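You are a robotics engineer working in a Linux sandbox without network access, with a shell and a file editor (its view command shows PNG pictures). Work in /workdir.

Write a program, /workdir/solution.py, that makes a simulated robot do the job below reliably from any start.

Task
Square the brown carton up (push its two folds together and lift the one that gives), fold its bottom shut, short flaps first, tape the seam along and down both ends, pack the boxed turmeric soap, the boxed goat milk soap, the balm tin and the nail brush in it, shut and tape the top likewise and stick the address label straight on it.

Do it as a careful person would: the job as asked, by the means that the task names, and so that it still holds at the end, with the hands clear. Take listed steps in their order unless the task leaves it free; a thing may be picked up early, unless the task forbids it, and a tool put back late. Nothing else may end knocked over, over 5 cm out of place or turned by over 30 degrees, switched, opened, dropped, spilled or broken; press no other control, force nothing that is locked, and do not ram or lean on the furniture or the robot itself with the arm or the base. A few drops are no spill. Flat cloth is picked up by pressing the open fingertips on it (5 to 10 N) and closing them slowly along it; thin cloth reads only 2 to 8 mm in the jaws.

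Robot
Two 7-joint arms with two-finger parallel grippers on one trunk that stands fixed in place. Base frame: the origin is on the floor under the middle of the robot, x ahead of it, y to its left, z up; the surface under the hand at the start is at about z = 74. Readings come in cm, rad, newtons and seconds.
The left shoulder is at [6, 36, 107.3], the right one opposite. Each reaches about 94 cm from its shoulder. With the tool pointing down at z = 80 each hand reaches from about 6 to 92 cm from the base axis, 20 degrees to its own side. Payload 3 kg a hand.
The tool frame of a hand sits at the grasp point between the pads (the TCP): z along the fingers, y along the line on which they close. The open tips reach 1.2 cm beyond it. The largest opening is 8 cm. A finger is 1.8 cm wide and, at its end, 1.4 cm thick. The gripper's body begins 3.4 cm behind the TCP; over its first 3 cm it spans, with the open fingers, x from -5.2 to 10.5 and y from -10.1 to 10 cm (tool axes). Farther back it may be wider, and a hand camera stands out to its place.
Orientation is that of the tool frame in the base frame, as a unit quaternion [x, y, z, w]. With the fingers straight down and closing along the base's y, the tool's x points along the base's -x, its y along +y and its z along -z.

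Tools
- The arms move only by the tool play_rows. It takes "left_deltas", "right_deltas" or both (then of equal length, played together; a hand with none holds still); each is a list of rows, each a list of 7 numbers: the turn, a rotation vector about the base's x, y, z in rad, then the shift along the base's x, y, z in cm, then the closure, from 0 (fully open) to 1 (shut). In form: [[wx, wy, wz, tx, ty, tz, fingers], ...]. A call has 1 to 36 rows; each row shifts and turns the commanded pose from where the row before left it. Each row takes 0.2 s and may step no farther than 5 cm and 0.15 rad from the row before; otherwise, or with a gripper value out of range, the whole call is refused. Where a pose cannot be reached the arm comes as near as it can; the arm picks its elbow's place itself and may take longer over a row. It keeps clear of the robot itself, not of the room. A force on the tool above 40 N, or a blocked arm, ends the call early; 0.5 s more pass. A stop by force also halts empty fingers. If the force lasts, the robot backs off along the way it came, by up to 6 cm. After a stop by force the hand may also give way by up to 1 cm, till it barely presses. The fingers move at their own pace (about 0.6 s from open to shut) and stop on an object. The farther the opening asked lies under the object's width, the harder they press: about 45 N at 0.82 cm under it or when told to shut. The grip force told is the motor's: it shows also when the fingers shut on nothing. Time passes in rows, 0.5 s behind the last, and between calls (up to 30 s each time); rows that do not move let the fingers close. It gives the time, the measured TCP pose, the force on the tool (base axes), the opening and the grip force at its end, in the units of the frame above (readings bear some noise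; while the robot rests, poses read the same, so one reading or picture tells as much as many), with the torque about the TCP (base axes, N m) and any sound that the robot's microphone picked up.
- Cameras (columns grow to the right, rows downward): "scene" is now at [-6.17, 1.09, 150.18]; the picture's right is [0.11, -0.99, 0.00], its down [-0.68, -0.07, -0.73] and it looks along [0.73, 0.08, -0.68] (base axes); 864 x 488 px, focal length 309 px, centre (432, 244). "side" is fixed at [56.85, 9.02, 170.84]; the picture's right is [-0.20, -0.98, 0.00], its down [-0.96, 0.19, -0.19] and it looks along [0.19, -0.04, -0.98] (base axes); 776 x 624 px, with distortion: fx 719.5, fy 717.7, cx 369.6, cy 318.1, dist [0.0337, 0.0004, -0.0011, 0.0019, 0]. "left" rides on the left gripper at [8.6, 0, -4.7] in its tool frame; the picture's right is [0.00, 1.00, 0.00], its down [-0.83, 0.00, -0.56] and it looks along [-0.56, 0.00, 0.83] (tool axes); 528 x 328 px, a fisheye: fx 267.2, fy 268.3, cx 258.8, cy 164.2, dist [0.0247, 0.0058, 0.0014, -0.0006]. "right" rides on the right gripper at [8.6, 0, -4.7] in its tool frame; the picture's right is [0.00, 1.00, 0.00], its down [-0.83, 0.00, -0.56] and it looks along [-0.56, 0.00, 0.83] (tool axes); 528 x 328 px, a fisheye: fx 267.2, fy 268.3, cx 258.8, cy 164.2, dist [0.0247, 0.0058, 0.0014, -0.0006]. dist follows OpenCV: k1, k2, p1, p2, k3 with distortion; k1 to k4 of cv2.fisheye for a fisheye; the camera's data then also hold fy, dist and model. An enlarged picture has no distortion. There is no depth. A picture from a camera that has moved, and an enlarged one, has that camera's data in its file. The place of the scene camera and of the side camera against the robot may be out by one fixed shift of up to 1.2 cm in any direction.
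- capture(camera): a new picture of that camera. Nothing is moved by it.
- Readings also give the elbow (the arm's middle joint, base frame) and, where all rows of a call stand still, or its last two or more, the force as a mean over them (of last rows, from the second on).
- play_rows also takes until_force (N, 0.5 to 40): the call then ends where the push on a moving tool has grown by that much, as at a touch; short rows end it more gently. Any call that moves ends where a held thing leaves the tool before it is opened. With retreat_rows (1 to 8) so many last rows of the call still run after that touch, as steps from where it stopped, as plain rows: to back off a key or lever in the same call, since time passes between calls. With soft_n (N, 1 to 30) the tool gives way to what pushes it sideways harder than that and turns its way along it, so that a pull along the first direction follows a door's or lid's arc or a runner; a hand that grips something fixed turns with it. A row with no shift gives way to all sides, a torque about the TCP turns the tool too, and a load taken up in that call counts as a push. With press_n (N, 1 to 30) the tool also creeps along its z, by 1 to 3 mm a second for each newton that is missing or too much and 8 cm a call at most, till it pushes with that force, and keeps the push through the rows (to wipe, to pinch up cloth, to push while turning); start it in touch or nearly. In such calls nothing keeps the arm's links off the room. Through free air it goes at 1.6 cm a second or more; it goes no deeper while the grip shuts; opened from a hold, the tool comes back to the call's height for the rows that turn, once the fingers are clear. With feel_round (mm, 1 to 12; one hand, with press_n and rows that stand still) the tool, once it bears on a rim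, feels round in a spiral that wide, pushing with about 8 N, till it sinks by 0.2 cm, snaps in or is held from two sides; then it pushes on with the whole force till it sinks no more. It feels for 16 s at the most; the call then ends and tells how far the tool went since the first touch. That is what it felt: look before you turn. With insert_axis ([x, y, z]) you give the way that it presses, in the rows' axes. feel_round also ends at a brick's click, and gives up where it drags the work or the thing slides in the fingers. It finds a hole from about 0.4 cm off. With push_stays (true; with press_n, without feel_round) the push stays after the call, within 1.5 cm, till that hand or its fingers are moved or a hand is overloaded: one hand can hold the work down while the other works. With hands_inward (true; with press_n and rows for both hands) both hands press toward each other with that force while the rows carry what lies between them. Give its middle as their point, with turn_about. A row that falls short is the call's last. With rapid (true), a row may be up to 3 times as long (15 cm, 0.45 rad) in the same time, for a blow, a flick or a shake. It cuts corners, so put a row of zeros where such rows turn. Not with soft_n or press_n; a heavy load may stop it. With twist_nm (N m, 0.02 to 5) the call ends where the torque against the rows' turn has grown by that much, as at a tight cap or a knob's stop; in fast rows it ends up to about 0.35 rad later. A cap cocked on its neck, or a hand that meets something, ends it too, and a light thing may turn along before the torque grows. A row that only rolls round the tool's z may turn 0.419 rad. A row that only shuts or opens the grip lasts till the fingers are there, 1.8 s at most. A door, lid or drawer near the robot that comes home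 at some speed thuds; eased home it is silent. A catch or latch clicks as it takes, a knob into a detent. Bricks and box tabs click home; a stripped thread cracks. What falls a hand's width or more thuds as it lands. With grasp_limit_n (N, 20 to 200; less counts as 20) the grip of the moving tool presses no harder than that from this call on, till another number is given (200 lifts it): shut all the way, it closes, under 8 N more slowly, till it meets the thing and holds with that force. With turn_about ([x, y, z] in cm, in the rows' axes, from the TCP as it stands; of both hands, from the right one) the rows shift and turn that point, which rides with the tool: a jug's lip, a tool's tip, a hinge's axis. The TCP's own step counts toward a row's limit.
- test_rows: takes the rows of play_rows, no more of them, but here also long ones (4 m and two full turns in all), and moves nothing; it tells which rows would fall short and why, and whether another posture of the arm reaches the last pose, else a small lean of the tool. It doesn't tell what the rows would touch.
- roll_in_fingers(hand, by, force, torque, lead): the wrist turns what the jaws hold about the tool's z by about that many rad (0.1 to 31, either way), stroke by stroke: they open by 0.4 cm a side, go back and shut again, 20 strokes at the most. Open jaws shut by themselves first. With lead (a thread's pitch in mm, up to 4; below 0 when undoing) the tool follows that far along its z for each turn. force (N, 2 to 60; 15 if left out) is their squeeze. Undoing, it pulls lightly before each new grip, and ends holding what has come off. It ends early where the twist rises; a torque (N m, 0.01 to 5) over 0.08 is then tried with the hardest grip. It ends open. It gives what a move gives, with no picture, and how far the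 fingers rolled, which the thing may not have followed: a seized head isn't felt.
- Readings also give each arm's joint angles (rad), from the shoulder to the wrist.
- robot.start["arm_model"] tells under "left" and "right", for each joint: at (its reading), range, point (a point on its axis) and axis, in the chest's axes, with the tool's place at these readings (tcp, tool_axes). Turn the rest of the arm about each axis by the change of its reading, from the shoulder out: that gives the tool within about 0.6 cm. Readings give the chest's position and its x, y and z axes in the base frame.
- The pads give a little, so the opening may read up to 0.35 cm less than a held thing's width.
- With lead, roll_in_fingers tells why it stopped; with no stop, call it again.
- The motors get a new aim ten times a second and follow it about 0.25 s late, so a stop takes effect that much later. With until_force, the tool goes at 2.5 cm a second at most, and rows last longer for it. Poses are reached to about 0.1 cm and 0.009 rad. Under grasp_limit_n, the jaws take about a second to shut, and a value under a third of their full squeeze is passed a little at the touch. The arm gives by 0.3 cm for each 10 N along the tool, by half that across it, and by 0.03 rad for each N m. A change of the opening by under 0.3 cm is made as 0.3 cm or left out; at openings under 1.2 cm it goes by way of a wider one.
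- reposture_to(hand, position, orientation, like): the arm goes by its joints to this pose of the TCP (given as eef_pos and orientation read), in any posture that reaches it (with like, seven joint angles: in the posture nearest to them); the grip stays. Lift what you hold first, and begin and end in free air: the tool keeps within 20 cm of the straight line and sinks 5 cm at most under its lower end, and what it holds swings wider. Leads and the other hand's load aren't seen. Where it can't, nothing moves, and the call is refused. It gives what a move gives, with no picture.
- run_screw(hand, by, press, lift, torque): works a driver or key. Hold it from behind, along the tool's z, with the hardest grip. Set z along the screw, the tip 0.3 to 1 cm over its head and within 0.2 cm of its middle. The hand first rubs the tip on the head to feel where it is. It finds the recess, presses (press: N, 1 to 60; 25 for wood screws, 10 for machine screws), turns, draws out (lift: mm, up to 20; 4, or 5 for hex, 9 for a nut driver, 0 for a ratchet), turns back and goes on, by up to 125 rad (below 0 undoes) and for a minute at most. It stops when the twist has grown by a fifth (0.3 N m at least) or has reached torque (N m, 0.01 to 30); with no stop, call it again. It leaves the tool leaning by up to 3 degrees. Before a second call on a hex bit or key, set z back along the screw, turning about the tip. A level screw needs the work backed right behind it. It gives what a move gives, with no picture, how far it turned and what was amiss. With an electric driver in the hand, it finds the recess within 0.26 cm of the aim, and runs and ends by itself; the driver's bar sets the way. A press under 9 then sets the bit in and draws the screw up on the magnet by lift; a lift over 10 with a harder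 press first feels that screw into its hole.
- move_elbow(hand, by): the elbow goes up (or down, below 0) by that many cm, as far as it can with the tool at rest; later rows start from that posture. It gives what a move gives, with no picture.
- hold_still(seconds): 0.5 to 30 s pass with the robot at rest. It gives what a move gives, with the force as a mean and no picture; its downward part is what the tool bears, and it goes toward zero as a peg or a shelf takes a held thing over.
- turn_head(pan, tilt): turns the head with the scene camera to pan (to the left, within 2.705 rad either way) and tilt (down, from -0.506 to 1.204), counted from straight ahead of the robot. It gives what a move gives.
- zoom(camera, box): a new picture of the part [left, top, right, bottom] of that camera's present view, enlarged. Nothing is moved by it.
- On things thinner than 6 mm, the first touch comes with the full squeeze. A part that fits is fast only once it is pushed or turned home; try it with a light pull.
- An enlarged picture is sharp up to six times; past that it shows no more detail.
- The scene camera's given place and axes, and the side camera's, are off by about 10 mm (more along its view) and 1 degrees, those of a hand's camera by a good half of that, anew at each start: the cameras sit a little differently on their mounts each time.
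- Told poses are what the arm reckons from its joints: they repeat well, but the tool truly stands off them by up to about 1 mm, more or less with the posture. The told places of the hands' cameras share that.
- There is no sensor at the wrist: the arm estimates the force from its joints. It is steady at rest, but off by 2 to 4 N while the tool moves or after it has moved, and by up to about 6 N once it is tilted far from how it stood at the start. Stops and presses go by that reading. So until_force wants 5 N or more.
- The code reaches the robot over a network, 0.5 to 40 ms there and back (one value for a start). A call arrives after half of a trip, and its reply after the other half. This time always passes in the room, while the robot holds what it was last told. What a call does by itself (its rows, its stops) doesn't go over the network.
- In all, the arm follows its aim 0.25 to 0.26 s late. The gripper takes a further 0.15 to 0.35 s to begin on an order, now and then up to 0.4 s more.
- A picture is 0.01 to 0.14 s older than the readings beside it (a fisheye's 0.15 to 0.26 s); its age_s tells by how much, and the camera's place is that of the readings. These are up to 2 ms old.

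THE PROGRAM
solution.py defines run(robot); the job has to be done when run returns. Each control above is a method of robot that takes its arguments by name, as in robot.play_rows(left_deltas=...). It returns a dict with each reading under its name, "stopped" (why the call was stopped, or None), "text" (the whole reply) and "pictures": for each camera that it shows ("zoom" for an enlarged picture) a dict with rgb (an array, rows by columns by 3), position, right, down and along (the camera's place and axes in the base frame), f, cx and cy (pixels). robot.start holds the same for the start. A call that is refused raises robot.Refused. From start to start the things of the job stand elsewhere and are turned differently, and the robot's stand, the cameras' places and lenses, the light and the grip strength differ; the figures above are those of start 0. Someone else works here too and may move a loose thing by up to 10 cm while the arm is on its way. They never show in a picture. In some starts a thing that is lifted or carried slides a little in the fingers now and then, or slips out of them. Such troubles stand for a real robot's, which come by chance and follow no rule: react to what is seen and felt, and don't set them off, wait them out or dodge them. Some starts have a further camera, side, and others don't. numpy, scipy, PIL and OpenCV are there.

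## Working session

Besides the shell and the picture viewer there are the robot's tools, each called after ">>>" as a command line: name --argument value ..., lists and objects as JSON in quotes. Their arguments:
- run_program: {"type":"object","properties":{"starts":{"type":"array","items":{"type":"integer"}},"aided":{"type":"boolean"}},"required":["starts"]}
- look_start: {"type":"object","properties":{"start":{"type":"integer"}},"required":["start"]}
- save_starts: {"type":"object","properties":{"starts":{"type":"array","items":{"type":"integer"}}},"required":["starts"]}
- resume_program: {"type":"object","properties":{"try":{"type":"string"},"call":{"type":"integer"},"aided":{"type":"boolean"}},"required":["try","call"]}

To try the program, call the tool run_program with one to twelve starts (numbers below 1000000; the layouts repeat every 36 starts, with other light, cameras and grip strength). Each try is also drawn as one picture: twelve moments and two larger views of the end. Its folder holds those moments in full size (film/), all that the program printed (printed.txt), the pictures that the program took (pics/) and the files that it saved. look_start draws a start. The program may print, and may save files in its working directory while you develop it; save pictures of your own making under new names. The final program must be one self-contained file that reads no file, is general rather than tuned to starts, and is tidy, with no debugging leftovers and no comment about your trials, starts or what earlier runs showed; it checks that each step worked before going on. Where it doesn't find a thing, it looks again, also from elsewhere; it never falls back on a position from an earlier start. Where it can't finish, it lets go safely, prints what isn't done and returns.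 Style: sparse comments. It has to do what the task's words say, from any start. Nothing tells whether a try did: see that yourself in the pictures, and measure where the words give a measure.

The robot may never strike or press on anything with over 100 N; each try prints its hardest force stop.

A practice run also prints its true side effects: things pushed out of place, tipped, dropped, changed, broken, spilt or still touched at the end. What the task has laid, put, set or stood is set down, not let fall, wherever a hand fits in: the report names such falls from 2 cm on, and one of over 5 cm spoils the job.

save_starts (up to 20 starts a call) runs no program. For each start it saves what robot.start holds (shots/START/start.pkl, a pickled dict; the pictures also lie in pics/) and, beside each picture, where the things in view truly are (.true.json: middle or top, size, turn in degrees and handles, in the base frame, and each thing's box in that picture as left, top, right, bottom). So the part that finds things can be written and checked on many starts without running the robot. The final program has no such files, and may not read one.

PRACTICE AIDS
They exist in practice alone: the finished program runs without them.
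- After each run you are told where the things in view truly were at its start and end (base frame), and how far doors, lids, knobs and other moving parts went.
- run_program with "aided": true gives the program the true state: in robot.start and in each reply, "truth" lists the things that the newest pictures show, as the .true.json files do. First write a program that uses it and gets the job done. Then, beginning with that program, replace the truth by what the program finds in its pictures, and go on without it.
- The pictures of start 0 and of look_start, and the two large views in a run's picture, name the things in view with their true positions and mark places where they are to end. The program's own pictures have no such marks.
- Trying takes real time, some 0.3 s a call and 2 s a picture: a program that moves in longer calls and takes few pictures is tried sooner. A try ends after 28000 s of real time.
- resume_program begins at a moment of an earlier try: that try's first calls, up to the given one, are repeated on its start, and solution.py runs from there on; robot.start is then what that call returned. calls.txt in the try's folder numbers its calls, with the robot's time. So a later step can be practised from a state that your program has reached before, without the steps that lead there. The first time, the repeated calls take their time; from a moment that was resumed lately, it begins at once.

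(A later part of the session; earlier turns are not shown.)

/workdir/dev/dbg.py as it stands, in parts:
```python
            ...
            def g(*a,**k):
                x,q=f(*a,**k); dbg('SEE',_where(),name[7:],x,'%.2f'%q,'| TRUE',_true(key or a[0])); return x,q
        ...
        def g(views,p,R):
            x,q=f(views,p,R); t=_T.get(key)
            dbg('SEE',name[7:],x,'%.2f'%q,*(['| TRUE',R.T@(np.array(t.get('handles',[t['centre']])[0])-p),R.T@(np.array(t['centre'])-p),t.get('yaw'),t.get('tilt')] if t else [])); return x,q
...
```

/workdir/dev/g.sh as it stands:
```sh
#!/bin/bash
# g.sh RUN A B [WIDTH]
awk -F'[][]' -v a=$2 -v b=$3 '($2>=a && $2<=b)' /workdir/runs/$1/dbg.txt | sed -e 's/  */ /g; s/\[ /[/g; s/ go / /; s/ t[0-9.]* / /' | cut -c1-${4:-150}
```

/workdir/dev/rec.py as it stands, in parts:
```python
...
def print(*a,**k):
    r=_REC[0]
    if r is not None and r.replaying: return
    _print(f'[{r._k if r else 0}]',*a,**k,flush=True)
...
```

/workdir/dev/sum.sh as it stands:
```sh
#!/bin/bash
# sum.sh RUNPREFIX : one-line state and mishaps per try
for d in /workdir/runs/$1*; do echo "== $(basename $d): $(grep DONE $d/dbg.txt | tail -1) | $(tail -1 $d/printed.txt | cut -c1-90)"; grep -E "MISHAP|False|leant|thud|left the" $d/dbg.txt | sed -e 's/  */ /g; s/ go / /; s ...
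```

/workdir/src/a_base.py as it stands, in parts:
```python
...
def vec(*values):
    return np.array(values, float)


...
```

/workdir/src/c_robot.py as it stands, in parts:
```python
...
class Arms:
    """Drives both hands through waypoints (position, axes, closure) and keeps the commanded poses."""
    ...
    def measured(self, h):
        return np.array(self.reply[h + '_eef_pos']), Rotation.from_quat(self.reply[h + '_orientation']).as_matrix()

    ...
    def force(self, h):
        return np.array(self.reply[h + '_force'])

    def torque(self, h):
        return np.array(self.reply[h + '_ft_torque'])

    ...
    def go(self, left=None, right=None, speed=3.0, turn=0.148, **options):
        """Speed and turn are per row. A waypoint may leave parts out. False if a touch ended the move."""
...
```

```bash
cd /workdir; dev/sum.sh 091 200 14; for s in 143 151 145; do echo "== $s"; grep -E "SEE.*gun|FIT take_gun|FIT survey|TAPED" runs/091_start$s/dbg.txt | sed -e 's/  */ /g' | cut -c1-190 | head -30; done
```

```text
== 091_start143: [227] DONE tape 352.1 | 
== 091_start145: [148] DONE fold_long_flaps 220.3 | [458] Stopped: the tape gun catches on the carton. Not done: tape the bottom; turn the car
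[188] MISHAP the tape gun catches on the carton ['tape:1212', 'lay_strip:1190', 'roll:1163'] None
[244] MISHAP the tape gun catches on the carton ['tape:1212', 'lay_strip:1190', 'roll:1163'] None
[297] MISHAP the tape gun catches on the carton ['tape:1212', 'lay_strip:1190', 'roll:1163'] None
[400] TAPED -11.3 False
[400] MISHAP the tape does not reach down both ends ['tape:1226'] None
[449] MISHAP the tape gun catches on the carton ['tape:1212', 'lay_strip:1190', 'roll:1163'] None
== 091_start151: [225] DONE tape 356.4 | 
== 143
[42] FIT survey:760 [ 66.96 28.95 -90.15] 0.89
[42] FIT survey:760 [ 73.93 -36.09 -0.06] 0.90
[151] SEE take_gun:1103 gun [ 70.24 -38.98 10.05] 0.97 | TRUE [73.4, -36.6, 77.4] yaw 10.0 tilt 0 [[64.5, -39.9, 77.4]]
[154] FIT take_gun:1105 [ 70.19 -38.96 9.93] 0.94
[165] SEE held_gun [-0.1 0.01 0.82] 0.81 | TRUE [ 5.74 -0.02 0.09] [-3.56 1.73 0.1 ] 55.0 91
[227] TAPED 0.0 True
[227] TAPED -11.3 True
[227] TAPED 11.3 True
== 151
[40] FIT survey:760 [ 67.94 30.32 -92.9 ] 0.85
[40] FIT survey:760 [ 75.06 -39.62 -1.72] 0.90
[148] SEE take_gun:1103 gun [ 71.28 -42.46 8.31] 0.99 | TRUE [74.3, -40.2, 77.4] yaw 8.0 tilt 0 [[65.4, -43.3, 77.4]]
[151] FIT take_gun:1105 [ 71.34 -42.43 8.28] 0.78
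[162] SEE held_gun [0.14 0.14 0.48] 0.81 | TRUE [ 5.96 -0.01 -0.11] [-3.44 1.76 -0.1 ] -38.0 90
[225] TAPED 0.0 True
[225] TAPED -11.3 True
[225] TAPED 11.3 True
== 145
[41] FIT survey:760 [ 66.78 29.49 -87.55] 0.87
[41] FIT survey:760 [ 72.31 -33.66 -4.57] 0.89
[151] SEE take_gun:1103 gun [ 68.38 -36.31 5.41] 0.99 | TRUE [71.8, -34.1, 77.4] yaw 5.0 tilt 0 [[62.6, -36.7, 77.4]]
[154] FIT take_gun:1105 [ 68.32 -36.21 5.48] 0.91
[165] SEE held_gun [-0.15 0.15 2.2 ] 0.80 | TRUE [ 5.78 0.01 -0.12] [-3.62 1.72 0.09] 78.0 92
[205] SEE take_gun:1103 gun [ 69.36 -36.12 4.53] 0.99 | TRUE [72.8, -34.0, 77.4] yaw 5.0 tilt 0 [[63.6, -36.5, 77.4]]
[208] FIT take_gun:1105 [ 69.3 -36.07 4.6 ] 0.87
[219] SEE held_gun [-0.11 0.11 1.7 ] 0.81 | TRUE [ 5.83 0. -0.04] [-3.57 1.72 0.16] 73.0 91
[261] SEE take_gun:1103 gun [ 70.29 -35.98 3.29] 0.98 | TRUE [73.7, -33.9, 77.4] yaw 3.0 tilt 0 [[64.5, -36.2, 77.4]]
[264] FIT take_gun:1105 [ 70.21 -35.9 3.36] 0.78
[275] SEE held_gun [-0.23 0.25 2.31] 0.81 | TRUE [ 5.69 0.05 -0. ] [-3.72 1.77 0.33] 65.0 92
[314] SEE take_gun:1103 gun [ 71.18 -35.85 2.07] 0.99 | TRUE [74.7, -33.9, 77.4] yaw 2.0 tilt 0 [[65.4, -36.0, 77.4]]
[317] FIT take_gun:1105 [ 71.09 -35.79 2.12] 0.80
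[327] SEE held_gun [-0.2 0.12 3.31] 0.81 | TRUE [ 5.75 -0.01 -0.25] [-3.65 1.75 0.22] 76.0 92
[400] TAPED 0.0 True
[400] TAPED -11.3 False
[411] SEE take_gun:1103 gun [ 71.97 -35.7 2.23] 1.00 | TRUE [75.4, -33.7, 77.4] yaw 2.0 tilt 0 [[66.2, -35.8, 77.4]]
[414] FIT take_gun:1105 [ 71.84 -35.62 2.31] 0.80
[425] SEE held_gun [-0.2 0.14 2.71] 0.83 | TRUE [ 5.74 -0.02 -0.22] [-3.66 1.77 0.11] 72.0 92
```

View /workdir/runs/090_start143/film.png

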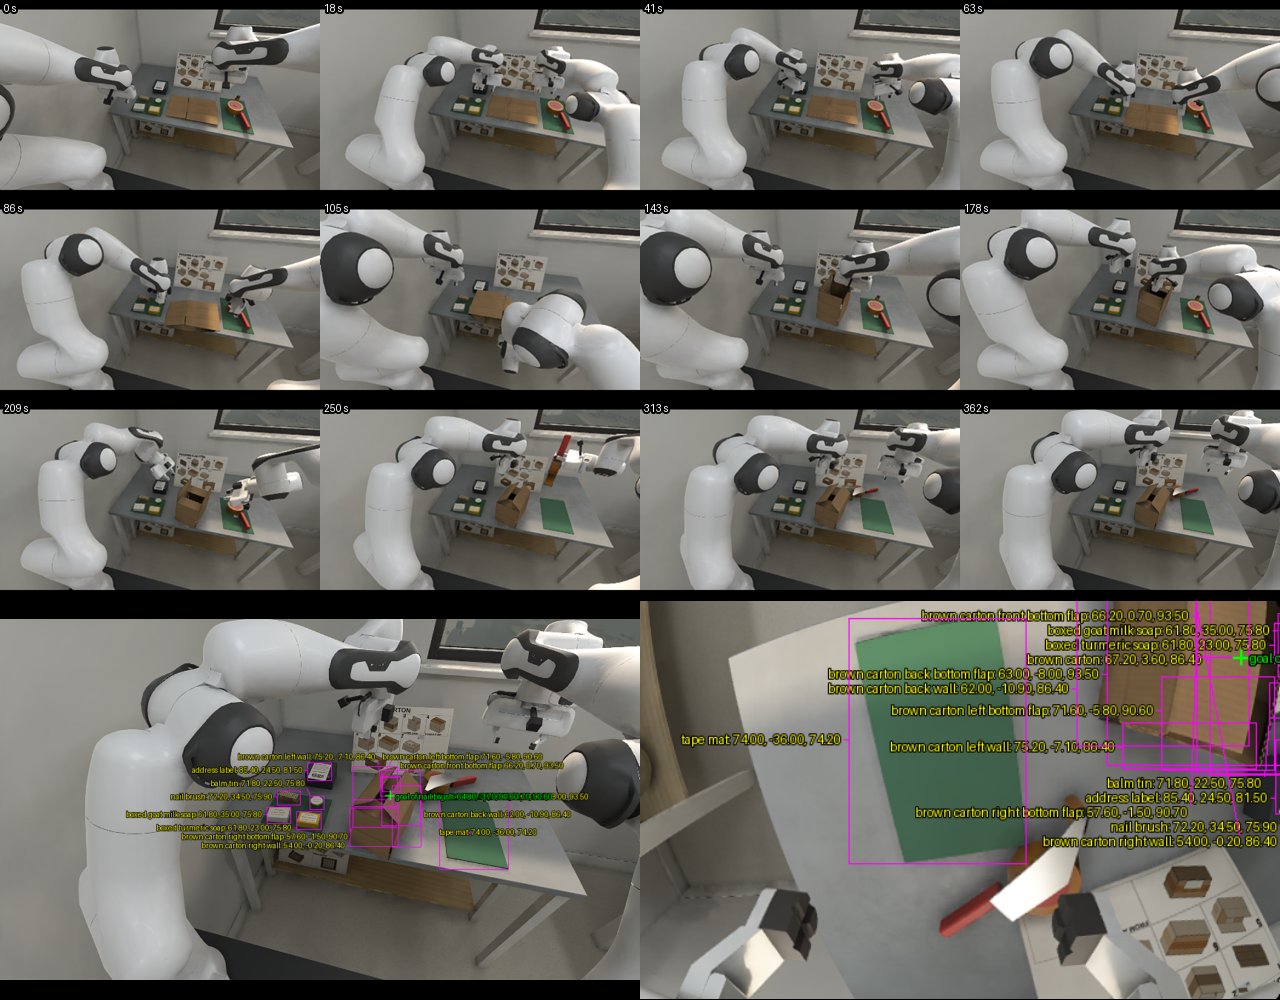

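```bash
cd /workdir; diff runs/090_start143/solution.py dev/final_c12.py && echo same; for s in 143 151; do wc -l runs/090_start$s/calls.txt; paste runs/090_start$s/calls.txt runs/091_start$s/calls.txt | sed -n '138,185p'; done
```

```text
same
249 runs/090_start143/calls.txt
138 206.0 s move_elbow	138 203.0 s move_elbow
139 208.1 s play_rows	139 203.8 s move_elbow
140 209.4 s move_elbow	140 205.1 s play_rows
141 210.2 s move_elbow	141 209.6 s play_rows
142 211.6 s play_rows	142 214.1 s hold_still
143 216.1 s play_rows	143 216.7 s play_rows
144 220.6 s hold_still	144 218.3 s play_rows
145 223.2 s play_rows	145 219.4 s play_rows
146 224.7 s play_rows	146 220.4 s hold_still
147 225.8 s play_rows	147 220.4 s capture
148 226.8 s hold_still	148 220.5 s capture
149 226.8 s capture	149 223.5 s play_rows
150 226.8 s capture	150 224.5 s hold_still
151 230.0 s play_rows	151 224.5 s capture
152 231.0 s hold_still	152 226.1 s play_rows
153 231.0 s capture	153 227.1 s hold_still
154 232.6 s play_rows	154 227.1 s capture
155 233.6 s hold_still	155 230.5 s play_rows
156 233.6 s capture	156 231.8 s play_rows
157 237.0 s play_rows	157 237.3 s play_rows
158 238.3 s play_rows	158 243.5 s play_rows
159 243.8 s play_rows	159 244.2 s play_rows
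160 250.1 s play_rows	160 245.2 s hold_still
161 250.8 s play_rows	161 245.2 s capture
162 251.8 s hold_still	162 247.6 s play_rows
163 251.9 s capture	163 248.3 s play_rows
164 254.3 s play_rows	164 249.4 s hold_still
165 255.2 s play_rows	165 249.4 s capture
166 256.2 s hold_still	166 252.1 s play_rows
167 256.2 s capture	167 255.8 s play_rows
168 259.0 s play_rows	168 261.0 s play_rows
169 262.7 s play_rows	169 262.6 s play_rows
170 266.2 s play_rows	170 263.3 s play_rows
171 266.9 s play_rows	171 264.0 s play_rows
172 268.4 s play_rows	172 264.7 s play_rows
173 270.0 s play_rows	173 265.4 s play_rows
174 271.3 s play_rows	174 266.4 s play_rows
175 273.4 s play_rows	175 267.5 s play_rows
176 275.8 s play_rows	176 269.2 s play_rows
177 278.1 s play_rows	177 270.9 s play_rows
178 280.6 s play_rows	178 276.3 s play_rows
179 281.9 s play_rows	179 277.0 s play_rows
180 283.0 s hold_still	180 278.1 s play_rows
181 283.0 s capture	181 279.0 s play_rows
182 283.0 s capture	182 279.9 s play_rows
183 285.6 s play_rows	183 281.5 s play_rows
184 286.6 s hold_still	184 284.4 s play_rows
185 286.7 s capture	185 286.3 s play_rows
242 runs/090_start151/calls.txt
138 217.2 s play_rows	138 212.7 s play_rows
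139 218.9 s play_rows	139 217.3 s hold_still
140 219.8 s play_rows	140 219.8 s play_rows
141 220.8 s hold_still	141 221.3 s play_rows
142 220.9 s capture	142 222.4 s play_rows
143 220.9 s capture	143 223.4 s hold_still
144 224.1 s play_rows	144 223.5 s capture
145 225.1 s hold_still	145 223.5 s capture
146 225.2 s capture	146 226.8 s play_rows
147 226.9 s play_rows	147 227.8 s hold_still
148 227.9 s hold_still	148 227.8 s capture
149 228.0 s capture	149 229.4 s play_rows
150 231.4 s play_rows	150 230.5 s hold_still
151 232.7 s play_rows	151 230.5 s capture
152 238.3 s play_rows	152 233.9 s play_rows
153 244.6 s play_rows	153 235.2 s play_rows
154 245.3 s play_rows	154 240.8 s play_rows
155 246.4 s hold_still	155 247.1 s play_rows
156 246.4 s capture	156 247.9 s play_rows
157 248.9 s play_rows	157 249.0 s hold_still
158 249.8 s play_rows	158 249.0 s capture
159 250.8 s hold_still	159 251.4 s play_rows
160 250.9 s capture	160 252.4 s play_rows
161 253.7 s play_rows	161 253.4 s hold_still
162 257.4 s play_rows	162 253.4 s capture
163 260.2 s play_rows	163 256.2 s play_rows
164 260.9 s play_rows	164 260.0 s play_rows
165 262.4 s play_rows	165 264.3 s play_rows
166 264.1 s play_rows	166 265.8 s play_rows
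167 265.5 s play_rows	167 266.6 s play_rows
168 267.6 s play_rows	168 267.3 s play_rows
169 270.0 s play_rows	169 268.0 s play_rows
170 272.3 s play_rows	170 268.8 s play_rows
171 274.8 s play_rows	171 269.5 s play_rows
172 276.3 s play_rows	172 270.4 s play_rows
173 277.3 s hold_still	173 271.1 s play_rows
174 277.4 s capture	174 272.3 s play_rows
175 277.4 s capture	175 274.0 s play_rows
176 280.4 s play_rows	176 275.7 s play_rows
177 281.5 s hold_still	177 281.1 s play_rows
178 281.5 s capture	178 281.8 s play_rows
179 283.3 s play_rows	179 282.6 s play_rows
180 284.3 s hold_still	180 283.5 s play_rows
181 284.4 s capture	181 284.4 s play_rows
182 286.7 s play_rows	182 285.4 s play_rows
183 287.7 s hold_still	183 286.9 s play_rows
184 287.8 s capture	184 290.0 s play_rows
185 290.0 s play_rows	185 291.9 s play_rows
```

View /workdir/runs/090_start151/film.png

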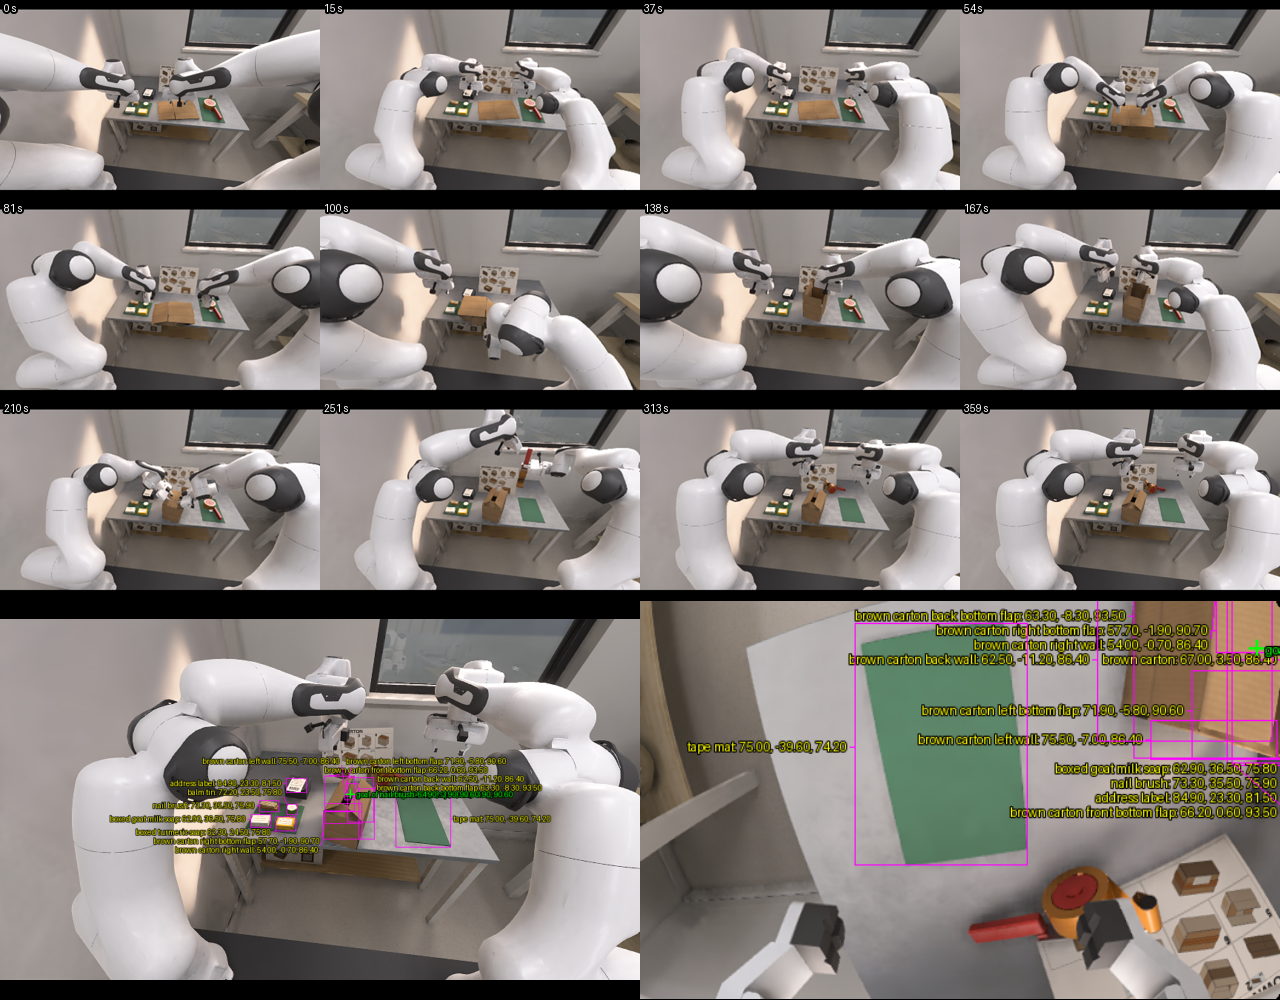

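```bash
cd /workdir; grep -l "left the tool" runs/*/dbg.txt | while read f; do echo "== $f"; grep -E "left the tool" $f | sed -e 's/  */ /g' | cut -c1-260 | head -3; done; ls runs | wc -l; ls runs | sed 's/_.*//' | sort | uniq -c | tail -32 | awk '{printf "%s:%s ",$2,$1}'
```

```text
== runs/072_start47/dbg.txt
[169] go lay_strip:1090 t260.5 r [ 83.71 -9.63 106.04] F[0 0 1] w0.0 M[ 0. 0.3 -0.4] >> heard: thud stopped in row 18 (right hand): the held thing left the tool; the commanded pose is now the measured one
== runs/077_start117/dbg.txt
[533] go put_back:1073 t930.1 r [ 68.83 -37.93 80.82] F[ 0 -1 2] w0.0 >> stopped in row 5 (right hand): the held thing left the tool; the commanded pose is now the measured one
[533] MISHAP a thing slipped out of the fingers ['tape:1180', 'fetch_gun:1107', 'put_back:1073'] stopped in row 5 (right hand): the held thing left the tool; the commanded pose is now the measured one
174
060:1 061:8 062:2 063:1 064:1 065:1 066:2 067:1 068:1 069:4 070:3 071:1 072:10 073:12 074:1 075:1 076:1 077:12 078:1 079:1 080:1 081:1 082:1 083:1 084:1 085:12 086:12 087:1 088:1 089:6 090:12 091:3 
```

```bash
cd /workdir; dev/g.sh 072_start47 155 180 230; sed -n 1085,1092p runs/072_start47/solution.py; cat > solution.py <<'E'
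def run(robot):
    print(robot.start['text'])
    for c in ('scene','right','left'):
        r=robot.capture(camera=c)
        for t in r.get('truth',[]):
            if 'carton' not in t['name']: print(c,t)
E
```

```text
[155] lift:997 r [69.37 -39.26 77.58] F[1 -3 1] w6.39
[156] lift:999 r [69.38 -39.27 77.58] F[2 -4 1] w2.2
[157] lift:1001 r [69.4 -39.29 81.48] F[0 -3 -4] w2.2
[158] fetch_gun:1041 r [77.62 -24.44 116.86] F[0 0 -4] w2.2 M[0. 0.3 -0.4]
[159] find_box:687 l [68.07 4.77 107.44] F[2 1 0] w0.0 e29
[161] SEE find_box:687 standing [65.14 -3.53 -17.75 90.36 75.33 74.81 51.12 50.44] 0.89 | TRUE mid [65.2 -3.5 86.4] front [67.6, 3.8, 86.4] yaw 162.0 tilt 90 th 89.6 kB50 fB50 fT1 lB91 lT0 rB91
[162] fetch_gun:1044 l [70.34 -7.92 125.92] F[0 0 0] w8.0 e26
[163] fetch_gun:1044 l [70.84 -10.79 129.99] F[-1 0 0] w8.0 e25
[165] SEE held_gun [-0.33 0.16 0.35] 0.81 | TRUE [4.89 -0.06 0.14] [-4.42 1.67 0.15] 58.0 91
[166] lay_strip:1088 l [63.3 -3.38 103.56] F[0 -2 0] w8.0 e26
[167] lay_strip:1088 l [62.56 -2.68 100.95] F[-1 1 2] w8.0 e26
[168] lay_strip:1089 l [62.54 -2.79 92.73] F[0 0 21] w7.9 e22
[169] lay_strip:1090 r [83.71 -9.63 106.04] F[0 0 1] w0.0 M[0. 0.3 -0.4] >> heard: thud stopped in row 18 (right hand): the held thing left the tool; the commanded pose is now the measured one
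[170] meet_wall:1061 r [82.66 -9.29 105.53] F[2 0 1] w0.0 M[0. 0.3 -0.1]
[171] meet_wall:1061 r [82.42 -9.23 105.54] F[1 -1 0] w0.0 M[0.1 0.3 -0.2]
[172] meet_wall:1061 r [82.11 -9.07 105.54] F[0 -1 1] w0.0 M[0.1 0.2 -0.2]
[173] meet_wall:1061 r [81.93 -9.03 105.5 ] F[0 -1 0] w0.0 M[0.1 0.2 -0.2]
[174] meet_wall:1061 r [81.68 -8.97 105.54] F[0 0 0] w0.0 M[0.2 0.2 -0.2]
[175] meet_wall:1061 r [81.4 -8.84 105.56] F[1 -1 0] w0.0 M[0.2 0.2 -0.1]
[176] meet_wall:1061 r [81.2 -8.77 105.54] F[1 0 1] w0.0 M[0. 0.3 -0.1]
[177] meet_wall:1061 r [80.95 -8.74 105.53] F[1 -1 1] w0.0 M[0. 0.2 -0.2]
[178] meet_wall:1061 r [80.7 -8.62 105.48] F[1 -1 1] w0.0 M[0. 0.3 -0.1]
[179] meet_wall:1061 r [80.51 -8.53 105.59] F[2 0 1] w0.0 M[0. 0.3 -0.1]
[180] meet_wall:1061 r [80.24 -8.47 105.56] F[1 -1 1] w0.0 M[0. 0.2 -0.2]
[180] MISHAP the tape gun does not meet the wall ['tape:1122', 'lay_strip:1092', 'meet_wall:1065'] None
            R = frame(-box.v * cos(55) - Z * sin(55), box.v * sin(55) - Z * cos(55))
            return box.top(along, across, up) - R @ vec(0.9, 0, TIP), R, 0.5

        arms.go(astride(8))
        arms.go(astride(-1.2), speed=0.6)
        arms.go(right=[gun(15.5, 5, 90), gun(15, -4.2, 94)], speed=1.5)
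        idle = arms.force('right')[2]
        far = self.meet_wall(1, 13.7, -4.2, 94) - 0.45
```

>>> resume_program --try "090_start143" --call 170 --aided true

```text
start 143: the program ran to its end; ended at 266 s after 3 calls; force stops 0; side effects: order carton back bottom is still touched; order carton front bottom is still touched; picture: runs/092_start143/film.png
truly, at the start (base frame, cm): brown carton middle [71.6, 3.0, 74.2], turned -90.0 degrees; boxed turmeric soap middle [61.8, 23.0, 75.8], turned -87.0 degrees; brown carton inside top [67.3, 3.0, 81.8], turned -90.0 degrees; boxed goat milk soap middle [61.8, 35.0, 75.8], turned -83.0 degrees; balm tin middle [71.8, 22.5, 75.8], turned -90.0 degrees; nail brush middle [72.2, 34.5, 75.9], turned -96.0 degrees; address label middle [85.4, 24.5, 81.5], turned -90.0 degrees; brown carton back bottom flap middle [62.9, -12.0, 75.1], turned to 0.0 degrees (shut 90.0, open 0.0); brown carton right bottom flap middle [63.3, -15.5, 74.4], turned to -0.0 degrees (shut 90.0, open 0.0); brown carton back wall middle [71.6, -12.0, 75.1], turned to 178.0 degrees (shut 90.0, open 0.0); goods mat middle [67.0, 29.0, 74.2], turned -90.0 degrees; brown carton front bottom flap middle [62.9, 3.0, 74.2], turned to 0.0 degrees (shut 90.0, open 0.0); brown carton left bottom flap middle [63.3, 6.5, 74.8], turned to 0.0 degrees (shut 90.0, open 0.0); brown carton back top flap middle [80.2, -12.0, 75.1], turned to 0.0 degrees (shut 90.0, open 0.0); red tape gun middle [73.4, -36.6, 77.4], turned 10.0 degrees; brown carton left wall middle [71.6, 6.5, 74.8], turned to 2.0 degrees (shut 90.0, open 0.0)
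truly, at the end (base frame, cm): brown carton middle [68.3, 3.1, 86.4], turned 162.0 degrees; boxed turmeric soap middle [61.8, 23.0, 75.8], turned -87.0 degrees; brown carton inside top [65.9, -4.2, 90.6], turned 162.0 degrees; boxed goat milk soap middle [61.8, 35.0, 75.8], turned -83.0 degrees; balm tin middle [71.8, 22.5, 75.8], turned -90.0 degrees; nail brush middle [72.2, 34.5, 75.9], turned -96.0 degrees; address label middle [85.4, 24.5, 81.5], turned -90.0 degrees; brown carton back bottom flap middle [64.4, -7.8, 91.8], turned to 81.8 degrees (shut 90.0, open 0.0); brown carton right bottom flap middle [58.8, -1.9, 90.7], turned to 92.2 degrees (shut 90.0, open 0.0); brown carton front bottom flap middle [67.1, -0.5, 91.7], turned to 82.7 degrees (shut 90.0, open 0.0); brown carton back wall middle [63.2, -11.4, 86.4], turned to 91.0 degrees (shut 90.0, open 0.0); brown carton left bottom flap middle [72.8, -6.4, 90.6], turned to 92.9 degrees (shut 90.0, open 0.0); brown carton right wall middle [55.2, -0.6, 86.4], turned to 89.0 degrees (shut 90.0, open 0.0); brown carton left wall middle [76.4, -7.7, 86.4], turned to 89.0 degrees (shut 90.0, open 0.0); brown carton right top flap middle [55.2, -0.6, 78.2], turned to -0.0 degrees (shut 90.0, open 0.0); brown carton back top flap middle [63.3, -11.3, 77.8], turned to 1.4 degrees (shut 90.0, open 0.0)
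truly, parts that move: brown carton back bottom flap turns from 90 (shut) to 0 (open) degrees: 0 at the start, -1.9 to 90.4 on the way, 81.8 at the end; brown carton right bottom flap turns from 90 (shut) to 0 (open) degrees: -0 at the start, -0.2 to 157 on the way, 92.2 at the end; brown carton back wall turns from 90 (shut) to 0 (open) degrees: 178 at the start, 45.2 to 178 on the way, 91 at the end; brown carton front bottom flap turns from 90 (shut) to 0 (open) degrees: 0 at the start, 0 to 90.5 on the way, 82.7 at the end; brown carton left bottom flap turns from 90 (shut) to 0 (open) degrees: 0 at the start, 0 to 158.1 on the way, 92.9 at the end; brown carton back top flap turns from 90 (shut) to 0 (open) degrees: 0 at the start, 0 to 2.3 on the way, 1.4 at the end; brown carton left wall turns from 90 (shut) to 0 (open) degrees: 2 at the start, 2 to 134.8 on the way, 89 at the end; brown carton left top flap turns from 90 (shut) to 0 (open) degrees: 0 at the start, -0.7 to 0 on the way, -0.7 at the end
67, 1.323, 1.63, 1.059, 1.096]
right_elbow: [32.81, -35.01, 126.0]
right joints allow a turn about the tool's z of: [0.873, -4.712]
chest position: [0.0, -0.0, 107.28]
chest axes: [[1.0, 0.0, 0.0002], [0.0, 1.0, 0.0], [-0.0002, 0.0, 1.0]]
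head pan, tilt: [0.243, 0.733]
heard: thud
stopped in row 13 (right hand): the held thing left the tool; the commanded pose is now the measured one
scene {'name': 'boxed turmeric soap', 'centre': [61.8, 23.0, 75.8], 'size': [8.0, 5.6, 2.6], 'yaw': -87.0, 'tilt': 0, 'foot_top_z': [74.5, 77.1]}
scene {'name': 'boxed goat milk soap', 'centre': [61.8, 35.0, 75.8], 'size': [8.0, 5.6, 2.6], 'yaw': -83.0, 'tilt': 0, 'foot_top_z': [74.5, 77.1]}
scene {'name': 'balm tin', 'centre': [71.8, 22.5, 75.8], 'size': [5.4, 5.4, 2.6], 'yaw': -90.0, 'tilt': 0, 'foot_top_z': [74.5, 77.1]}
scene {'name': 'nail brush', 'centre': [72.2, 34.5, 75.9], 'size': [9.2, 3.6, 2.9], 'yaw': -96.0, 'tilt': 0, 'foot_top_z': [74.5, 77.4]}
scene {'name': 'address label', 'centre': [85.4, 24.5, 81.5], 'size': [7.6, 11.4, 0.0], 'yaw': -90.0, 'tilt': 0, 'foot_top_z': [81.4, 81.6]}
right {'name': 'boxed turmeric soap', 'centre': [61.8, 23.0, 75.8], 'size': [8.0, 5.6, 2.6], 'yaw': -87.0, 'tilt': 0, 'foot_top_z': [74.5, 77.1]}
right {'name': 'boxed goat milk soap', 'centre': [61.8, 35.0, 75.8], 'size': [8.0, 5.6, 2.6], 'yaw': -83.0, 'tilt': 0, 'foot_top_z': [74.5, 77.1]}
right {'name': 'balm tin', 'centre': [71.8, 22.5, 75.8], 'size': [5.4, 5.4, 2.6], 'yaw': -90.0, 'tilt': 0, 'foot_top_z': [74.5, 77.1]}
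right {'name': 'nail brush', 'centre': [72.2, 34.5, 75.9], 'size': [9.2, 3.6, 2.9], 'yaw': -96.0, 'tilt': 0, 'foot_top_z': [74.5, 77.4]}
right {'name': 'address label', 'centre': [85.4, 24.5, 81.5], 'size': [7.6, 11.4, 0.0], 'yaw': -90.0, 'tilt': 0, 'foot_top_z': [81.4, 81.6]}
left {'name': 'boxed turmeric soap', 'centre': [61.8, 23.0, 75.8], 'size': [8.0, 5.6, 2.6], 'yaw': -87.0, 'tilt': 0, 'foot_top_z': [74.5, 77.1]}
left {'name': 'boxed goat milk soap', 'centre': [61.8, 35.0, 75.8], 'size': [8.0, 5.6, 2.6], 'yaw': -83.0, 'tilt': 0, 'foot_top_z': [74.5, 77.1]}
left {'name': 'balm tin', 'centre': [71.8, 22.5, 75.8], 'size': [5.4, 5.4, 2.6], 'yaw': -90.0, 'tilt': 0, 'foot_top_z': [74.5, 77.1]}
left {'name': 'nail brush', 'centre': [72.2, 34.5, 75.9], 'size': [9.2, 3.6, 2.9], 'yaw': -96.0, 'tilt': 0, 'foot_top_z': [74.5, 77.4]}
left {'name': 'address label', 'centre': [85.4, 24.5, 81.5], 'size': [7.6, 11.4, 0.0], 'yaw': -90.0, 'tilt': 0, 'foot_top_z': [81.4, 81.6]}
```

```bash
cd /workdir; head -24 runs/092_start143/printed.txt; ls runs/092_start143 runs/092_start143/pics runs/092_start143/film
```

```text
t: 266.2
left_eef_pos: [62.9, -3.38, 93.42]
left_orientation: [0.154, 0.938, -0.053, 0.307]
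left_force: [-1.2, 0.5, 10.0]
left_ft_torque: [0.01, -0.04, 0.11]
left_width: 7.98
left_gripper_force: 0.2
left_joint angles: [0.946, 0.483, -0.389, 2.054, -0.379, 0.028, 0.703]
left_elbow: [21.1, 20.4, 131.7]
right_eef_pos: [84.11, -10.31, 112.52]
right_orientation: [0.583, 0.408, 0.565, -0.418]
right_force: [1.8, 1.4, 1.1]
right_ft_torque: [-0.11, 0.12, -0.17]
right_width: 0.0
right_gripper_force: 16.6
right_joint angles: [-0.045, 0.712, 0.267, 1.323, 1.63, 1.059, 1.096]
right_elbow: [32.81, -35.01, 126.0]
right joints allow a turn about the tool's z of: [0.873, -4.712]
chest position: [0.0, -0.0, 107.28]
chest axes: [[1.0, 0.0, 0.0002], [0.0, 1.0, 0.0], [-0.0002, 0.0, 1.0]]
head pan, tilt: [0.243, 0.733]
heard: thud
stopped in row 13 (right hand): the held thing left the tool; the commanded pose is now the measured one
scene {'name': 'boxed turmeric soap', 'centre': [61.8, 23.0, 75.8], 'size': [8.0, 5.6, 2.6], 'yaw': -87.0, 'tilt': 0, 'foot_top_z': [74.5, 77.1]}
runs/092_start143:
calls.txt
film
film.png
pics
printed.txt
solution.py

runs/092_start143/film:
00_0s.png
01_18s.png
02_35s.png
03_57s.png
04_80s.png
05_99s.png
06_117s.png
07_143s.png
08_178s.png
09_209s.png
10_250s.png
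11_266s.png

runs/092_start143/pics:
202_scene.json
202_scene.png
203_right.json
203_right.png
204_left.json
204_left.png
```

View /workdir/runs/092_start143/film.png

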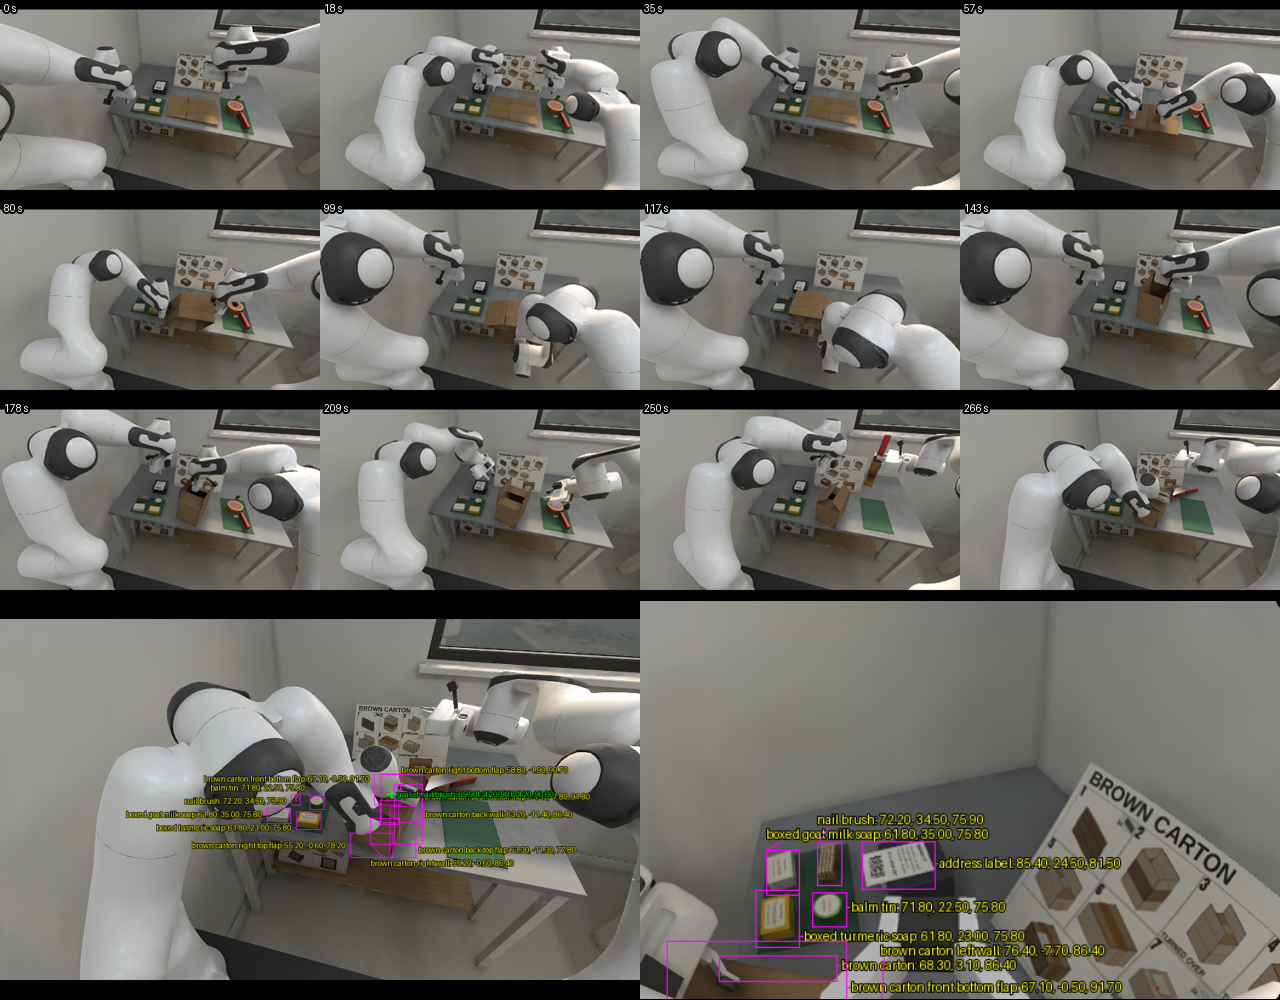

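```bash
cd /workdir; cat src/a_base.py src/b_vision.py src/c_robot.py > solution.py; cat >> solution.py <<'E'
np.set_printoptions(precision=2, suppress=True, linewidth=200)
def run(robot):
    a=Arms(robot); p,R=a.measured('right'); a.pose['right']=(p,R,1)
    goal=vec(84.2,-10.2,113.9)
    def tell():
        r=a.reply; p,R=a.measured('right')
        c=robot.capture(camera='scene'); g=[t for t in c.get('truth',[]) if 'gun' in t['name']]
        print(r['t'],p,a.force('right'),a.torque('right'),r['right_width'],r['right_gripper_force'],r['stopped'],np.array(r['right_joint angles']),*( [R.T@(np.array(g[0]['centre'])-p),g[0].get('tilt')] if g else []))
    tell()
    for s in np.linspace(0,1,6)[1:]:
        try: a.go(right=(p+s*(goal-p),),speed=1.5)
        except Failed as e: print(e); tell(); return
        tell()
    for dz in (3,6,9):
        try: a.go(right=(goal-dz*Z,),speed=1.5)
        except Failed as e: print(e); tell(); return
        tell()
E
```

```text
(no output)
```

>>> resume_program --try "090_start143" --call 169 --aided true

```text
start 143: the program ran to its end; ended at 268 s after 9 calls; force stops 0; side effects: order carton back bottom is still touched; order carton front bottom is still touched; picture: runs/093_start143/film.png
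truly, at the start (base frame, cm): brown carton middle [71.6, 3.0, 74.2], turned -90.0 degrees; boxed turmeric soap middle [61.8, 23.0, 75.8], turned -87.0 degrees; brown carton inside top [67.3, 3.0, 81.8], turned -90.0 degrees; boxed goat milk soap middle [61.8, 35.0, 75.8], turned -83.0 degrees; balm tin middle [71.8, 22.5, 75.8], turned -90.0 degrees; nail brush middle [72.2, 34.5, 75.9], turned -96.0 degrees; address label middle [85.4, 24.5, 81.5], turned -90.0 degrees; brown carton back bottom flap middle [62.9, -12.0, 75.1], turned to 0.0 degrees (shut 90.0, open 0.0); brown carton right bottom flap middle [63.3, -15.5, 74.4], turned to -0.0 degrees (shut 90.0, open 0.0); brown carton back wall middle [71.6, -12.0, 75.1], turned to 178.0 degrees (shut 90.0, open 0.0); goods mat middle [67.0, 29.0, 74.2], turned -90.0 degrees; brown carton front bottom flap middle [62.9, 3.0, 74.2], turned to 0.0 degrees (shut 90.0, open 0.0); brown carton left bottom flap middle [63.3, 6.5, 74.8], turned to 0.0 degrees (shut 90.0, open 0.0); brown carton back top flap middle [80.2, -12.0, 75.1], turned to 0.0 degrees (shut 90.0, open 0.0); red tape gun middle [73.4, -36.6, 77.4], turned 10.0 degrees; brown carton left wall middle [71.6, 6.5, 74.8], turned to 2.0 degrees (shut 90.0, open 0.0)
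truly, at the end (base frame, cm): brown carton middle [68.3, 3.1, 86.4], turned 162.0 degrees; boxed turmeric soap middle [61.8, 23.0, 75.8], turned -87.0 degrees; brown carton inside top [65.9, -4.2, 90.6], turned 162.0 degrees; boxed goat milk soap middle [61.8, 35.0, 75.8], turned -83.0 degrees; balm tin middle [71.8, 22.5, 75.8], turned -90.0 degrees; nail brush middle [72.2, 34.5, 75.9], turned -96.0 degrees; address label middle [85.4, 24.5, 81.5], turned -90.0 degrees; brown carton back bottom flap middle [64.4, -7.8, 91.8], turned to 81.8 degrees (shut 90.0, open 0.0); brown carton right bottom flap middle [58.8, -1.9, 90.7], turned to 92.2 degrees (shut 90.0, open 0.0); brown carton front bottom flap middle [67.1, -0.5, 91.7], turned to 82.7 degrees (shut 90.0, open 0.0); brown carton back wall middle [63.2, -11.4, 86.4], turned to 91.0 degrees (shut 90.0, open 0.0); brown carton left bottom flap middle [72.8, -6.4, 90.6], turned to 92.9 degrees (shut 90.0, open 0.0); brown carton right wall middle [55.2, -0.6, 86.4], turned to 89.0 degrees (shut 90.0, open 0.0); brown carton left wall middle [76.4, -7.7, 86.4], turned to 89.0 degrees (shut 90.0, open 0.0); brown carton right top flap middle [55.2, -0.6, 78.2], turned to -0.0 degrees (shut 90.0, open 0.0); brown carton back top flap middle [63.3, -11.3, 77.8], turned to 1.4 degrees (shut 90.0, open 0.0)
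truly, parts that move: brown carton back bottom flap turns from 90 (shut) to 0 (open) degrees: 0 at the start, -1.9 to 90.4 on the way, 81.8 at the end; brown carton right bottom flap turns from 90 (shut) to 0 (open) degrees: -0 at the start, -0.2 to 157 on the way, 92.2 at the end; brown carton back wall turns from 90 (shut) to 0 (open) degrees: 178 at the start, 45.2 to 178 on the way, 91 at the end; brown carton front bottom flap turns from 90 (shut) to 0 (open) degrees: 0 at the start, 0 to 90.5 on the way, 82.7 at the end; brown carton left bottom flap turns from 90 (shut) to 0 (open) degrees: 0 at the start, 0 to 158.1 on the way, 92.9 at the end; brown carton back top flap turns from 90 (shut) to 0 (open) degrees: 0 at the start, 0 to 2.3 on the way, 1.4 at the end; brown carton left wall turns from 90 (shut) to 0 (open) degrees: 2 at the start, 2 to 134.8 on the way, 89 at the end; brown carton left top flap turns from 90 (shut) to 0 (open) degrees: 0 at the start, 0 to 0 on the way, 0 at the end
262.7 [ 78.27 -25.05 116.08] [ 0.9  0.9 -3.3] [-0.05  0.17 -0.25] 2.21 25.9 None [-0.26  0.47  0.2   1.62  1.61  1.33  1.04] [-3.48  1.69  0.06] 90
263.9 [ 79.43 -22.05 115.62] [ 1.3  0.  -2.8] [-0.03  0.25 -0.19] 2.21 25.7 None [-0.22  0.5   0.21  1.58  1.63  1.28  1.04] [-3.52  1.72  0.08] 90
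265.1 [ 80.65 -19.13 115.19] [ 0.6  0.6 -3.7] [-0.03  0.16 -0.18] 2.21 25.7 None [-0.18  0.55  0.23  1.53  1.64  1.22  1.05] [-3.49  1.71  0.05] 90
266.2 [ 81.82 -16.17 114.76] [ 1.2  1.8 -3.2] [-0.04  0.15 -0.28] 2.21 26.1 None [-0.14  0.59  0.25  1.47  1.65  1.16  1.05] [-3.46  1.73  0.11] 90
a thing slipped out of the fingers
268.1 [ 83.05 -13.18 114.29] [1.1 1.4 0.2] [ 0.07  0.15 -0.26] 0.0 16.7 stopped in row 3 (right hand): the held thing left the tool; the commanded pose is now the measured one [-0.09  0.65  0.26  1.4   1.64  1.11  1.06]
```

```bash
cd /workdir; cat runs/093*/printed.txt; dev/g.sh 091_start145 156 200 170
```

```text
262.7 [ 78.27 -25.05 116.08] [ 0.9  0.9 -3.3] [-0.05  0.17 -0.25] 2.21 25.9 None [-0.26  0.47  0.2   1.62  1.61  1.33  1.04] [-3.48  1.69  0.06] 90
263.9 [ 79.43 -22.05 115.62] [ 1.3  0.  -2.8] [-0.03  0.25 -0.19] 2.21 25.7 None [-0.22  0.5   0.21  1.58  1.63  1.28  1.04] [-3.52  1.72  0.08] 90
265.1 [ 80.65 -19.13 115.19] [ 0.6  0.6 -3.7] [-0.03  0.16 -0.18] 2.21 25.7 None [-0.18  0.55  0.23  1.53  1.64  1.22  1.05] [-3.49  1.71  0.05] 90
266.2 [ 81.82 -16.17 114.76] [ 1.2  1.8 -3.2] [-0.04  0.15 -0.28] 2.21 26.1 None [-0.14  0.59  0.25  1.47  1.65  1.16  1.05] [-3.46  1.73  0.11] 90
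a thing slipped out of the fingers
268.1 [ 83.05 -13.18 114.29] [1.1 1.4 0.2] [ 0.07  0.15 -0.26] 0.0 16.7 stopped in row 3 (right hand): the held thing left the tool; the commanded pose is now the measured one [-0.09  0.65  0.26  1.4   1.64  1.11  1.06]
[156] lift:1072 r [68.28 -36.25 77.39] F[1 0 0] w2.2
[157] lift:1075 r [68.38 -36.21 87.35] F[-1 1 -4] w2.2
[158] fetch_gun:1121 r [79.03 -25.08 115.93] F[0 -1 -4] w2.2 M[0.1 0.5 -0. ]
[159] find_box:732 l [68.66 4.12 107.29] F[1 0 0] w0.0 e27
[161] SEE find_box:732 standing [66.1 -4.29 -16.89 90.45 75.21 72.07 50.99 50.93] 0.89 | TRUE mid [66.1 -4.2 86.4] front [68.4, 3.1, 86.4] yaw 163.0 tilt 90 th 89.5 kB51 
[162] fetch_gun:1124 l [71.18 -8.62 125.02] F[2 1 -1] w8.0 e25
[163] fetch_gun:1124 l [71.71 -11.46 128.88] F[4 2 -1] w8.0 e24
[165] SEE held_gun [-0.15 0.15 2.2 ] 0.80 | TRUE [5.78 0.01 -0.12] [-3.62 1.72 0.09] 78.0 92
[166] lay_strip:1179 l [63.29 -3.37 100.87] F[1 1 0] w8.0 e24
[167] lay_strip:1180 l [63.27 -3.56 92.92] F[-1 3 21] w7.82 e20
[168] lay_strip:1181 r [87.06 -10.8 103.8 ] F[-2 1 -3] w2.2 M[0. 0.6 -0.1]
[169] meet_wall:1141 r [85.86 -10.42 103.82] F[-1 0 -3] w2.2 M[-0.1 0.4 -0.1]
[170] meet_wall:1141 r [85.64 -10.45 103.83] F[-2 0 -2] w2.2 M[-0.1 0.5 -0.2]
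[171] meet_wall:1141 r [85.33 -10.32 103.85] F[-1 1 -2] w2.2 M[-0.2 0.5 -0.1]
[172] meet_wall:1141 r [85.08 -10.21 103.78] F[-1 1 -3] w2.2 M[0. 0.5 -0.2]
[173] meet_wall:1141 r [84.82 -10.22 103.82] F[-1 1 -3] w2.2 M[-0.1 0.5 -0. ]
[174] meet_wall:1141 r [84.68 -10.13 103.83] F[-1 0 -3] w2.2 M[0. 0.5 -0.2]
[175] meet_wall:1141 r [84.44 -10.13 103.83] F[1 0 -3] w2.21 M[-0.1 -0. -0.3]
[176] tape_wall:1155 r [84.13 -10.02 103.81] F[2 1 -2] w2.23 M[-0.3 -0.1 -0.2]
[177] tape_wall:1155 r [83.71 -9.9 103.86] F[3 1 -2] w2.28 M[-0.1 0.1 -0.1]
[178] tape_wall:1155 r [83.34 -9.79 103.76] F[4 0 -3] w2.32 M[-0.1 -0.1 -0. ] >> heard: rip
[179] tape_wall:1155 r [84.06 -10.05 105.37] F[4 0 -3] w2.24 M[-0. 0. -0.1]
[180] tape_wall:1155 r [83.74 -9.9 105.34] F[4 -1 -3] w2.28 M[-0.2 -0.1 0.1]
[181] tape_wall:1155 r [83.33 -9.8 105.31] F[3 0 -3] w2.32 M[-0.1 -0.3 -0.2] >> heard: rip
[182] tape_wall:1155 r [84.11 -10.04 107.04] F[4 0 -4] w2.23 M[-0.1 -0.1 -0.1]
[183] tape_wall:1155 r [83.78 -9.93 107.05] F[4 -1 -4] w2.27 M[-0.1 -0.2 0. ]
[184] tape_wall:1155 r [83.31 -9.76 107.04] F[4 -1 -2] w2.33 M[-0.2 -0.2 0. ]
[185] lay_strip:1185 r [78.07 -8.24 110.95] F[5 -2 2] w2.25 M[-0. -0.1 -0. ] >> heard: rip
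[186] lay_strip:1187 r [77.99 -8.26 110.62] F[4 -2 2] w2.29 M[-0.4 -0. 0. ]
[187] lay_strip:1187 r [78.04 -8.25 110.6 ] F[4 -2 5] w2.29 M[-0.3 -0.1 -0. ]
[188] roll:1161 r [76.82 -7.87 110.65] F[5 0 7] w2.41 M[-0.4 -0.1 -0. ]
[188] MISHAP the tape gun catches on the carton ['tape:1212', 'lay_strip:1190', 'roll:1163'] None
[189] let_go:694 r [76.66 -7.76 115.03] F[-1 1 -4] w2.2
[190] let_go:692 l [63.27 -3.58 92.91] F[-1 3 21] w7.83 e20
[191] let_go:693 l [60.5 -2.57 95.71] F[2 0 0] w8.0 e22
[192] let_go:694 l [60.45 -2.58 107.1 ] F[2 1 0] w8.0 e27
[193] put_back:1089 r [68.16 -36.07 87.04] F[-1 0 -2] w2.2 >> heard: snap
[194] put_back:1090 r [68.16 -36.09 79.12] F[-1 0 -1] w2.2
[195] put_back:1091 r [68.17 -36.12 77.53] F[-4 1 6] w2.2
[196] put_back:1094 r [68.17 -36.15 77.55] F[0 0 0] w6.43
[197] put_back:1096 r [68.16 -36.08 95.58] F[0 0 0] w6.43
[198] find_box:732 l [65.41 1.54 106.54] F[1 0 -1] w0.0 e26 r [65.3 -22.04 102.47] F[0 -1 0] w0.0
[199] find_box:732 l [68.74 4.34 106.19] F[2 0 1] w0.0 e25 r [63.35 -12.67 107.05] F[0 0 0] w0.0
```

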